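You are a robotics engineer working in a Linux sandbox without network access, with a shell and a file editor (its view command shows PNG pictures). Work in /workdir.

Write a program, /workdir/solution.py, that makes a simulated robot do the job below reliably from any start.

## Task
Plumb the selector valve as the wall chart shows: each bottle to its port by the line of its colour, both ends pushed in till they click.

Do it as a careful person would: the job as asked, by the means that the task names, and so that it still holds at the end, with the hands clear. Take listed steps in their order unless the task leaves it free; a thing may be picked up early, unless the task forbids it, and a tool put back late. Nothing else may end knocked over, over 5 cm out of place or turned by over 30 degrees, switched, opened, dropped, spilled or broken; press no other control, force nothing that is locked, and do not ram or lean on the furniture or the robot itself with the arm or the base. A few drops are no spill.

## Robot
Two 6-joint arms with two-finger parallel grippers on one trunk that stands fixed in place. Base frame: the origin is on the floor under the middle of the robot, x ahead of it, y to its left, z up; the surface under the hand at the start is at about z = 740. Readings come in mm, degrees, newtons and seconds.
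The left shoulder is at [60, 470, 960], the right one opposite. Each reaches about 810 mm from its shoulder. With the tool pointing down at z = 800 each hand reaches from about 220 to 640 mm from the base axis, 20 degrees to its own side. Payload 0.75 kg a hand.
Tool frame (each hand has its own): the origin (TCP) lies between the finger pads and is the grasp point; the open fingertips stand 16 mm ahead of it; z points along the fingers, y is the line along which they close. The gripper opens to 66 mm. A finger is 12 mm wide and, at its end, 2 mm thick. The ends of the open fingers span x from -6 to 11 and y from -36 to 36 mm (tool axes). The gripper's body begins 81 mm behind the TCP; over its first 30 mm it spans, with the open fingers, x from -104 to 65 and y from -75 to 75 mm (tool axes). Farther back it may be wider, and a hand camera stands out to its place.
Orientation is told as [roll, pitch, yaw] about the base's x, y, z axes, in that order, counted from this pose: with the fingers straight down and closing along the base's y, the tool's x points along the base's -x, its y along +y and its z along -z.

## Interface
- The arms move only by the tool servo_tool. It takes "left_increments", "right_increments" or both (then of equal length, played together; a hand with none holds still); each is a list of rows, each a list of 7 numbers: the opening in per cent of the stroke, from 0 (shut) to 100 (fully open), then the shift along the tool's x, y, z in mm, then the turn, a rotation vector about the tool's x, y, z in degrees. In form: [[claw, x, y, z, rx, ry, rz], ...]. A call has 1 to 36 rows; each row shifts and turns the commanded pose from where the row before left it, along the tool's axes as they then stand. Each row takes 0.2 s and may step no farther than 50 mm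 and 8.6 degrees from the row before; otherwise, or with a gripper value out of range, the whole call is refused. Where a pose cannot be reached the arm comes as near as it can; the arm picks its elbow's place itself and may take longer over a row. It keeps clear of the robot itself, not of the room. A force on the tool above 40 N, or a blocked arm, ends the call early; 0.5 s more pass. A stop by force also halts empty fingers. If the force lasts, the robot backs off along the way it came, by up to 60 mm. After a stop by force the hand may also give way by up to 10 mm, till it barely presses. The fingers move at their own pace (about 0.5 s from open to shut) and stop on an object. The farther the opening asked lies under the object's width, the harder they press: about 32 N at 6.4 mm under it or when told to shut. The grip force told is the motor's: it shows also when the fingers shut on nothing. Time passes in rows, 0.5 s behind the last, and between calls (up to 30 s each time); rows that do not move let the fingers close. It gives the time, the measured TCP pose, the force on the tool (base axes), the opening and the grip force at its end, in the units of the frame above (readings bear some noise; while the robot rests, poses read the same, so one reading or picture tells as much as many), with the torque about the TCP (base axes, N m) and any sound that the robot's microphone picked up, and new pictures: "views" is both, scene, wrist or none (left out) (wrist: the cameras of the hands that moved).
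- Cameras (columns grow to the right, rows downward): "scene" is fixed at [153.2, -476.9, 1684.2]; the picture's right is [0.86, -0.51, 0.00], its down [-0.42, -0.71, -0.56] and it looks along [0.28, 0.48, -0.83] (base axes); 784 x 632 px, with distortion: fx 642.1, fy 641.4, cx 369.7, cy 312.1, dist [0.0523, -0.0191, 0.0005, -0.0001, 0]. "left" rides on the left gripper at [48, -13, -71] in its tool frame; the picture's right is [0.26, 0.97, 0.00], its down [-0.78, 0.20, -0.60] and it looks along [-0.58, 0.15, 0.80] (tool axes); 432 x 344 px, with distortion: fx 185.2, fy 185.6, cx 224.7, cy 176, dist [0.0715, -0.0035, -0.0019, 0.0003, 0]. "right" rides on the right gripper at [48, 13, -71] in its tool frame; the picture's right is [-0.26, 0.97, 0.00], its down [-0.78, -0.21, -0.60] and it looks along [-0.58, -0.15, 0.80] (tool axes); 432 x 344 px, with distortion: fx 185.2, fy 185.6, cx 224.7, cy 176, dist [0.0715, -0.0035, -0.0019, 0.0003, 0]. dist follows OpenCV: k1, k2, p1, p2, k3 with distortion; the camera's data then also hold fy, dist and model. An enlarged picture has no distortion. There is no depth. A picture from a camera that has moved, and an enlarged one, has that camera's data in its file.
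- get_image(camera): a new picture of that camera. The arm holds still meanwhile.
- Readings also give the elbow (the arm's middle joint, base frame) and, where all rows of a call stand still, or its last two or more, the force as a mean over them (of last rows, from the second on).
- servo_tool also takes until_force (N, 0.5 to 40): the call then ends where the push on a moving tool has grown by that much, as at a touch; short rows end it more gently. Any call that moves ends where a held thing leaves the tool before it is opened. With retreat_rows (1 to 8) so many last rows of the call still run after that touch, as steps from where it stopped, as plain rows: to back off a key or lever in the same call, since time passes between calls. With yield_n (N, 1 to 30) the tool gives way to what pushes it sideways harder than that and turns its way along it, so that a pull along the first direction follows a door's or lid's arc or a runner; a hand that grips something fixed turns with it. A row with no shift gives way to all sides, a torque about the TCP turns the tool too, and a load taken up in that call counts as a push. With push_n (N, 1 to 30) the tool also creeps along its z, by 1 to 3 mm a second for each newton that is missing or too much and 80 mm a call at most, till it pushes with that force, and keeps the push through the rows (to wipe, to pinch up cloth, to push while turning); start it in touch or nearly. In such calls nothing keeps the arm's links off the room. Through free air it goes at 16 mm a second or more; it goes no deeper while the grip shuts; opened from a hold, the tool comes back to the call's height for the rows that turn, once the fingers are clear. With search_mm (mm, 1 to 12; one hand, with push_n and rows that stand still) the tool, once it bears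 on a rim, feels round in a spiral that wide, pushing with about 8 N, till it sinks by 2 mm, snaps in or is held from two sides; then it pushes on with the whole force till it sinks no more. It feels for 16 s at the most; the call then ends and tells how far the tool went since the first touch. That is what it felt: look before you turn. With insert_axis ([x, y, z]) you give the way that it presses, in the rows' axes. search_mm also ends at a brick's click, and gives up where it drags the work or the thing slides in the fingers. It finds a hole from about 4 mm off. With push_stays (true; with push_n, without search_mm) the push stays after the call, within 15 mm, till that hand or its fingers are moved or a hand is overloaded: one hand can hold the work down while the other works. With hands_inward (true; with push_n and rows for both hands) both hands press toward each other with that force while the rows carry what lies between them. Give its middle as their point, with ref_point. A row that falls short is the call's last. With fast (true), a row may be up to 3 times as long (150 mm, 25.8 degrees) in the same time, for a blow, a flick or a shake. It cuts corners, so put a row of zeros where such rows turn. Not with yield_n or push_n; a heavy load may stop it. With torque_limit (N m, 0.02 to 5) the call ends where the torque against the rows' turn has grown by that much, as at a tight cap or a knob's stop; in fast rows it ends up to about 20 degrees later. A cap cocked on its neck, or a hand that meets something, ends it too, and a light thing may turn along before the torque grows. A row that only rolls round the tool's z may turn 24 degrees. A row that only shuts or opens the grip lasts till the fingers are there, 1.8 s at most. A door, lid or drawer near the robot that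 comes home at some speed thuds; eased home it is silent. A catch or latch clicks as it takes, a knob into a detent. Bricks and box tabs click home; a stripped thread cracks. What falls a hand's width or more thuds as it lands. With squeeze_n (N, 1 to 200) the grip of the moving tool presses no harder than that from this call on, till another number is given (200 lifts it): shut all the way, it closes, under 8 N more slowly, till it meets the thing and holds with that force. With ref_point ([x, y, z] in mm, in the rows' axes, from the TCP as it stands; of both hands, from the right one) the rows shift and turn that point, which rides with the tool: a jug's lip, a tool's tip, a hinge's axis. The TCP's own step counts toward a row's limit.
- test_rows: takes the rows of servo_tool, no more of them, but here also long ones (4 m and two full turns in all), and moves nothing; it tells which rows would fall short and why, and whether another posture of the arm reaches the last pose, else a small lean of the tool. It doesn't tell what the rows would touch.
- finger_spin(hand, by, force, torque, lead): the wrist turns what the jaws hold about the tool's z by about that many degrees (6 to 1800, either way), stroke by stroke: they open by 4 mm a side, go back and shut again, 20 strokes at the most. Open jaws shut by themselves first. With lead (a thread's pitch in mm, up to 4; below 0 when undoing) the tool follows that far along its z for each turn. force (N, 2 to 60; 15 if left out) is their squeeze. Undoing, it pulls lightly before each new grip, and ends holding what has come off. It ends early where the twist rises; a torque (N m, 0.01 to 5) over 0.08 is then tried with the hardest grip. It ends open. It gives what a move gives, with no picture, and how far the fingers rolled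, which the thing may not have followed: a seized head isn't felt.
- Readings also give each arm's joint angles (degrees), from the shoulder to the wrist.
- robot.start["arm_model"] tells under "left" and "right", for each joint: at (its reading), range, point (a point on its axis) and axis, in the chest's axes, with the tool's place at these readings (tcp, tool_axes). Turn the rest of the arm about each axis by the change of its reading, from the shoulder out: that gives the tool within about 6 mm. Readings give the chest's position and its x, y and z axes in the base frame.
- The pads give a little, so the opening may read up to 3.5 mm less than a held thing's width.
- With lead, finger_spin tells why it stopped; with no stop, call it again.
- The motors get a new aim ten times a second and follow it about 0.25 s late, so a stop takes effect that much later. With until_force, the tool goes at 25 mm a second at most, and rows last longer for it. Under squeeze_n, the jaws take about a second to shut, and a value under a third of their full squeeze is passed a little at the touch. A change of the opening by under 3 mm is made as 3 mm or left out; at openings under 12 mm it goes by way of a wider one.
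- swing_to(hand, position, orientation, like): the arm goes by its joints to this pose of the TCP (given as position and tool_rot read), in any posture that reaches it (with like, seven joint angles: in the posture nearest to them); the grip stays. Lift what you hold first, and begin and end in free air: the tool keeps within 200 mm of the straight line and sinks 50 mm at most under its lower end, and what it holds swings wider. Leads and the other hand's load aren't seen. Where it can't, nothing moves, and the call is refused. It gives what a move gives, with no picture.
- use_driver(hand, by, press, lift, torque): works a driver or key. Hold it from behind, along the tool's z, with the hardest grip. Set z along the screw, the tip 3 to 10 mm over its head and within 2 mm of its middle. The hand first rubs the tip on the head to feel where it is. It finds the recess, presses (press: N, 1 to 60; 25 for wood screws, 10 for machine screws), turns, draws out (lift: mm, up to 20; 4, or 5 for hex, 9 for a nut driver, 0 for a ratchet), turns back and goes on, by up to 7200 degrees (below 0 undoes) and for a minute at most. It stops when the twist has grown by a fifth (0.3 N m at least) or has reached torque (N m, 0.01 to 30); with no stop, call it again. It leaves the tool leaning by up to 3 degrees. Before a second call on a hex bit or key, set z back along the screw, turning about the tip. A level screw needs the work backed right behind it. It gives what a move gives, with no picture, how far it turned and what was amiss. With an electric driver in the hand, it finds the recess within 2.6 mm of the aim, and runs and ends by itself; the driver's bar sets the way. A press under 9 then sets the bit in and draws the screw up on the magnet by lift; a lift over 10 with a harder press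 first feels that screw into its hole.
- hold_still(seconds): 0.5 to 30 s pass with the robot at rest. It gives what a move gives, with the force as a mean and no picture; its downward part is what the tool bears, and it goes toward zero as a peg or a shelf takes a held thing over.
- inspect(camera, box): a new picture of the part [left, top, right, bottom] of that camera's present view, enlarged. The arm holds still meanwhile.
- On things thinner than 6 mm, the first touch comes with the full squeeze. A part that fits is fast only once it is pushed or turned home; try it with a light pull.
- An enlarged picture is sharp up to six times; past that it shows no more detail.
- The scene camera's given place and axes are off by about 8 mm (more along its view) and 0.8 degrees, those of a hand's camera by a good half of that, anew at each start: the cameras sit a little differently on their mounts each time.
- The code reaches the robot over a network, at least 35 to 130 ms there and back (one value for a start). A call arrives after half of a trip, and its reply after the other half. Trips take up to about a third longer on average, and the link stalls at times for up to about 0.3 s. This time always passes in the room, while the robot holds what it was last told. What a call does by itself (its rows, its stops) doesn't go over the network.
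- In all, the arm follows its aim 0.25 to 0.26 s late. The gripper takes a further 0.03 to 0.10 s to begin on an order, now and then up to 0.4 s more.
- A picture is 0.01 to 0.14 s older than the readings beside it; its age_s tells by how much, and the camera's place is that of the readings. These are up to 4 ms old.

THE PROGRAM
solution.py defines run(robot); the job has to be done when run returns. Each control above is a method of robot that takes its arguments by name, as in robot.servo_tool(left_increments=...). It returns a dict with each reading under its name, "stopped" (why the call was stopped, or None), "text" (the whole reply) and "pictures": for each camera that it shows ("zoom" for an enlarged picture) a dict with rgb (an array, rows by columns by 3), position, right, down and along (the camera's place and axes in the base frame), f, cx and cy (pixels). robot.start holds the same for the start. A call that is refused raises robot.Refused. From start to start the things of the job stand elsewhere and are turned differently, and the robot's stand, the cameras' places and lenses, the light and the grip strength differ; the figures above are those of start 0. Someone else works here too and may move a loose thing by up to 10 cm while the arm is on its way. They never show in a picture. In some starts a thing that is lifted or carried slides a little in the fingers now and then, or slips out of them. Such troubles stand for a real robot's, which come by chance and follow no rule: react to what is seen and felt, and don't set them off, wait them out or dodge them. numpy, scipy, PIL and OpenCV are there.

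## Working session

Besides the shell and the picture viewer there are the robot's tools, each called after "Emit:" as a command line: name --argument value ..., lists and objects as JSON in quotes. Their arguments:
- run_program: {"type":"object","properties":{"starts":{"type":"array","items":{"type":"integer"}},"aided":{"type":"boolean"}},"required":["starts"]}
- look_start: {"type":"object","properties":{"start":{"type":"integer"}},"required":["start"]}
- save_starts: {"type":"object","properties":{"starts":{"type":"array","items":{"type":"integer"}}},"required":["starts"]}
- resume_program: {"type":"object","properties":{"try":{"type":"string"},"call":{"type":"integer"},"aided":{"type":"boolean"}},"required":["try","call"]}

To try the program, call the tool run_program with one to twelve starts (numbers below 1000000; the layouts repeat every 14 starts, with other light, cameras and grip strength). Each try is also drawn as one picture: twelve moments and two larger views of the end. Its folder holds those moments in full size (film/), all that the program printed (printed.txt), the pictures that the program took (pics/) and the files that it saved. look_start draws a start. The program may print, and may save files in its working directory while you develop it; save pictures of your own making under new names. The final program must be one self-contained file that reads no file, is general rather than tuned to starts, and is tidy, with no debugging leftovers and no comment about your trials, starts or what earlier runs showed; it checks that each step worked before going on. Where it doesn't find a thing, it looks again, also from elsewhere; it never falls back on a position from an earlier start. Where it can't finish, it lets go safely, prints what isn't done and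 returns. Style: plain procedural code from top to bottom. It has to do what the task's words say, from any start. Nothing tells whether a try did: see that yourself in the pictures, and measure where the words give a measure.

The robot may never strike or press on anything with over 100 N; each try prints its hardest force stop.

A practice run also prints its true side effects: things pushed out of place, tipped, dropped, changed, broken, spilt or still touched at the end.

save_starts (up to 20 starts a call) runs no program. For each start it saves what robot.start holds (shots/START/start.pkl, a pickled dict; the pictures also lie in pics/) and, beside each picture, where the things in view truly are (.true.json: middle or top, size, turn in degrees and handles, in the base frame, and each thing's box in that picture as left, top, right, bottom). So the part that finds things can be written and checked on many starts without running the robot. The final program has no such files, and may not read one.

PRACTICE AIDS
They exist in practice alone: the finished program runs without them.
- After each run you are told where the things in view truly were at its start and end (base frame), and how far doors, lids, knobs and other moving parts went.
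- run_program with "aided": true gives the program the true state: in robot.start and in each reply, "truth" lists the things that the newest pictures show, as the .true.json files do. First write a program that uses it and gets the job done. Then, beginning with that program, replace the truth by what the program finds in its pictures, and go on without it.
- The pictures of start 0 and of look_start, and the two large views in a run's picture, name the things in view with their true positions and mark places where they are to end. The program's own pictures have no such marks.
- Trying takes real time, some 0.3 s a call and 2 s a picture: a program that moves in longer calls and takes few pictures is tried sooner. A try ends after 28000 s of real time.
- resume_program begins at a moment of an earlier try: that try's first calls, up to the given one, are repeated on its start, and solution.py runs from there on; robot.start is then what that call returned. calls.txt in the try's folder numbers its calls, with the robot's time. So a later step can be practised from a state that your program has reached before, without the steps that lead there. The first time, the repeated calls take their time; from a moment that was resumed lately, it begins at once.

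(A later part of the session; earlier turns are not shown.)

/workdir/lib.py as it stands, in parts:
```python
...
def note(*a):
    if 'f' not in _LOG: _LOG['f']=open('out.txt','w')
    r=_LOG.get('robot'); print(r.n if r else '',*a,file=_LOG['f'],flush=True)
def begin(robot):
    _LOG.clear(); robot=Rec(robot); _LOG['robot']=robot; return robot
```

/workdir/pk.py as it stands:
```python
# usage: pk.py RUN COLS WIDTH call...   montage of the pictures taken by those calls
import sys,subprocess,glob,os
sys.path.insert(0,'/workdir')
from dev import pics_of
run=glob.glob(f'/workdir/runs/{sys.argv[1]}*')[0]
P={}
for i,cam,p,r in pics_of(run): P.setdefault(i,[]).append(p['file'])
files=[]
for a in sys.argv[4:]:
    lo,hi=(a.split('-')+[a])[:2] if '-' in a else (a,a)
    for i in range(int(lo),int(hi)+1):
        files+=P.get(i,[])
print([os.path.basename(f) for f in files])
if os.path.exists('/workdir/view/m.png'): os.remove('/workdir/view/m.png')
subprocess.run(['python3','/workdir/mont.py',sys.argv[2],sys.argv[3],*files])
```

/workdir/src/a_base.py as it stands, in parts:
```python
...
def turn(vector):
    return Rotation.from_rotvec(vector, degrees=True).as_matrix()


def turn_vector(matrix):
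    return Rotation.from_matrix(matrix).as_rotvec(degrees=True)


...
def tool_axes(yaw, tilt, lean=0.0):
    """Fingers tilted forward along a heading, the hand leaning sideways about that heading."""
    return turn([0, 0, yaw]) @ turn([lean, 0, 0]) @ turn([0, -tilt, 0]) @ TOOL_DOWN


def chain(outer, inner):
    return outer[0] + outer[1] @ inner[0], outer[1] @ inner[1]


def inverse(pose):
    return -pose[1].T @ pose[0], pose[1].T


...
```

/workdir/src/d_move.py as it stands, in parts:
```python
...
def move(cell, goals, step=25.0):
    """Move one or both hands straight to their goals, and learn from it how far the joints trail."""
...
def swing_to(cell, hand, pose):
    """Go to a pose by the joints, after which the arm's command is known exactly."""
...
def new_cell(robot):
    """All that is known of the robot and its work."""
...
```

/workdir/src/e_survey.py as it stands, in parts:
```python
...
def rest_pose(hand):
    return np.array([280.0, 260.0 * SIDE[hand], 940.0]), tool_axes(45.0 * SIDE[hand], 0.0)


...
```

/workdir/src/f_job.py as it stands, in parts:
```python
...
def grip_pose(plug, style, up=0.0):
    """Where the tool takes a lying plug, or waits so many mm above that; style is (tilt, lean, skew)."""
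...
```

View /workdir/view/m.png

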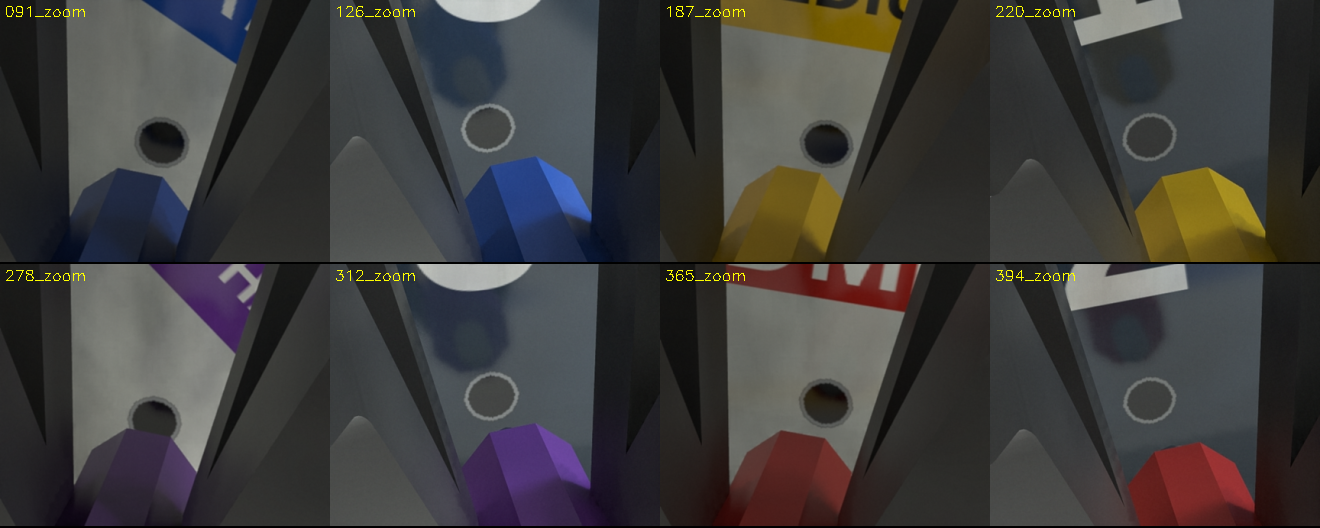

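```bash
cd /workdir && cat > solution.py <<'E'
import sys; sys.path.insert(0,'/workdir')
from lib import *
import traceback
def rows_for(arm,poses):
    rows=[];at=arm.aim
    for pose in poses:
        s,a=chain(inverse(at),pose); rows.append([float(v) for v in (arm.claw,*s,*turn_vector(a))]); at=pose
    return rows
def run(robot):
    robot=begin(robot); cell=new_cell(robot)
    for hand in HANDS: swing_to(cell,hand,rest_pose(hand))
    first=True
    for hand in HANDS:
        arm=cell.arms[hand]; arm.claw=50.0
        move(cell,{hand:(np.array([300,240*SIDE[hand],860.]),tool_axes(90*SIDE[hand],30))})
        arm.claw=36.0
        for y in (140,250,360) if hand=='left' else (250,):
          for tilt in (0,15,30):
            out=[]
            for lean in (0,10,20,30,40):
                xs=list(range(300,160,-4))
                poses=[grip_pose((np.array([x,y*SIDE[hand],742.]),turn([0,0,90*SIDE[hand]])),(tilt,lean*SIDE[hand],0)) for x in xs]
                r=robot.test_rows(**{hand+'_increments':rows_for(arm,poses)})
                if first: note(r.keys(),r['text'],poses[0][1][:,2]); first=False
                import re
                m=re.search(r'rows? (\d+)',r['text']); why=re.search(r'\((row[^;]*)',r['text'])
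                out.append((lean,xs[int(m.group(1))-1] if m else None,why and why.group(1)[-22:]))
            note(hand,y,tilt,out)
        note(r['text'])
        move(cell,{hand:rest_pose(hand)})
E
```

```text
(no output)
```

Emit:
run_program --starts '[4]' --aided true

```text
start 4: the program ran to its end; ended at 22 s after 66 calls; force stops 0; side effects: none; picture: runs/027_start4/film.png
truly, at the start (base frame, mm): green line middle [208.0, -24.0, 743.0]; green connector middle [195.0, 217.0, 747.0], turned -1.0 degrees; red line middle [266.0, -55.0, 743.0]; red connector middle [279.0, 186.0, 747.0], turned -12.0 degrees; red connector middle [252.0, -295.0, 747.0], turned -7.0 degrees; purple line middle [294.0, 11.0, 743.0]; purple connector middle [324.0, 250.0, 747.0], turned -15.0 degrees; purple connector middle [264.0, -228.0, 747.0], turned -10.0 degrees; yellow line middle [358.0, -20.0, 743.0]; yellow connector middle [362.0, 221.0, 747.0], turned -8.0 degrees; yellow connector middle [354.0, -261.0, 747.0], turned -7.0 degrees; blue line middle [439.0, -54.0, 743.0]; blue connector middle [460.0, 186.0, 747.0], turned -11.0 degrees; blue connector middle [418.0, -294.0, 747.0], turned -12.0 degrees; selector valve middle [551.0, -169.0, 797.0], turned -101.0 degrees; bottle station middle [580.0, 119.0, 826.0], turned -99.0 degrees
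truly, at the end (base frame, mm): green line middle [208.0, -24.0, 743.0]; green connector middle [195.0, 217.0, 747.0], turned -1.0 degrees; green connector middle [221.0, -264.0, 747.0], turned -5.0 degrees; red line middle [266.0, -55.0, 743.0]; red connector middle [279.0, 186.0, 747.0], turned -12.0 degrees; red connector middle [252.0, -295.0, 747.0], turned -7.0 degrees; purple line middle [294.0, 11.0, 743.0]; purple connector middle [324.0, 250.0, 747.0], turned -15.0 degrees; purple connector middle [264.0, -228.0, 747.0], turned -10.0 degrees; yellow line middle [358.0, -20.0, 743.0]; yellow connector middle [362.0, 221.0, 747.0], turned -8.0 degrees; yellow connector middle [354.0, -261.0, 747.0], turned -7.0 degrees; blue line middle [439.0, -54.0, 743.0]; blue connector middle [460.0, 186.0, 747.0], turned -11.0 degrees; blue connector middle [418.0, -294.0, 747.0], turned -12.0 degrees; selector valve middle [551.0, -169.0, 797.0], turned -101.0 degrees
```

```bash
cd /workdir && cut -c1-700 runs/027_start4/out.txt
```

```text
4 dict_keys(['stopped', 'text', 'left hand would fall short', 'truth', 'pictures']) left hand would fall short: row 14, 15, 16, 17, 18, 19, 20, 21, 22, 23, 24, 25, 26, 27, 28, 29, 30, 31, 32, 33, 34, 35 (row 14: the arm would meet the robot's body; short by 6.0 mm and 0.0 degrees; no clear posture reaches the last pose from here) [ 0.  0. -1.]
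8 left 140 0 [(0, 248, " meet the robot's body"), (10, 216, " meet the robot's body"), (20, 196, " meet the robot's body"), (30, 188, " meet the robot's body"), (40, 184, " meet the robot's body")]
13 left 140 15 [(0, 248, " meet the robot's body"), (10, 232, " meet the robot's body"), (20, 196, " meet the robot's body"), (30, 188, " meet the robot's body"), (40, 184, " meet the robot's body")]
18 left 140 30 [(0, 248, " meet the robot's body"), (10, 232, " meet the robot's body"), (20, 216, " meet the robot's body"), (30, 188, " meet the robot's body"), (40, 184, " meet the robot's body")]
23 left 250 0 [(0, 248, " meet the robot's body"), (10, 216, " meet the robot's body"), (20, 196, " meet the robot's body"), (30, 188, " meet the robot's body"), (40, 184, " meet the robot's body")]
28 left 250 15 [(0, 248, " meet the robot's body"), (10, 232, " meet the robot's body"), (20, 196, " meet the robot's body"), (30, 188, " meet the robot's body"), (40, 184, " meet the robot's body")]
33 left 250 30 [(0, 248, " meet the robot's body"), (10, 232, " meet the robot's body"), (20, 216, " meet the robot's body"), (30, 188, " meet the robot's body"), (40, 184, " meet the robot's body")]
38 left 360 0 [(0, 248, " meet the robot's body"), (10, 216, " meet the robot's body"), (20, 196, " meet the robot's body"), (30, 188, " meet the robot's body"), (40, 184, " meet the robot's body")]
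43 left 360 15 [(0, 248, " meet the robot's body"), (10, 232, " meet the robot's body"), (20, 196, " meet the robot's body"), (30, 188, " meet the robot's body"), (40, 184, " meet the robot's body")]
48 left 360 30 [(0, 248, " meet the robot's body"), (10, 232, " meet the robot's body"), (20, 216, " meet the robot's body"), (30, 188, " meet the robot's body"), (40, 184, " meet the robot's body")]
48 left hand would fall short: row 30, 31, 32, 33, 34, 35 (row 30: the arm would meet the robot's body; short by 6.0 mm and 0.0 degrees; no clear posture reaches the last pose from here)
55 right 250 0 [(0, 248, " meet the robot's body"), (10, 216, " meet the robot's body"), (20, 196, " meet the robot's body"), (30, 188, " meet the robot's body"), (40, 184, " meet the robot's body")]
60 right 250 15 [(0, 248, " meet the robot's body"), (10, 232, " meet the robot's body"), (20, 196, " meet the robot's body"), (30, 188, " meet the robot's body"), (40, 184, " meet the robot's body")]
65 right 250 30 [(0, 248, " meet the robot's body"), (10, 232, " meet the robot's body"), (20, 216, " meet the robot's body"), (30, 188, " meet the robot's body"), (40, 184, " meet the robot's body")]
65 right hand would fall short: row 30, 31, 32, 33, 34, 35 (row 30: the arm would meet the robot's body; short by 6.0 mm and 0.0 degrees; no clear posture reaches the last pose from here)
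```

```bash
cd /workdir && python3 pk.py 022_start0 4 330 72 101 155 236 237 321 266 268 98 122 345 369
```

```text
['086_zoom.png', '121_zoom.png', '181_zoom.png', '270_zoom.png', '271_left.png', '360_zoom.png', '302_zoom.png', '304_zoom.png', '117_zoom.png', '145_zoom.png', '385_zoom.png', '411_zoom.png']
```

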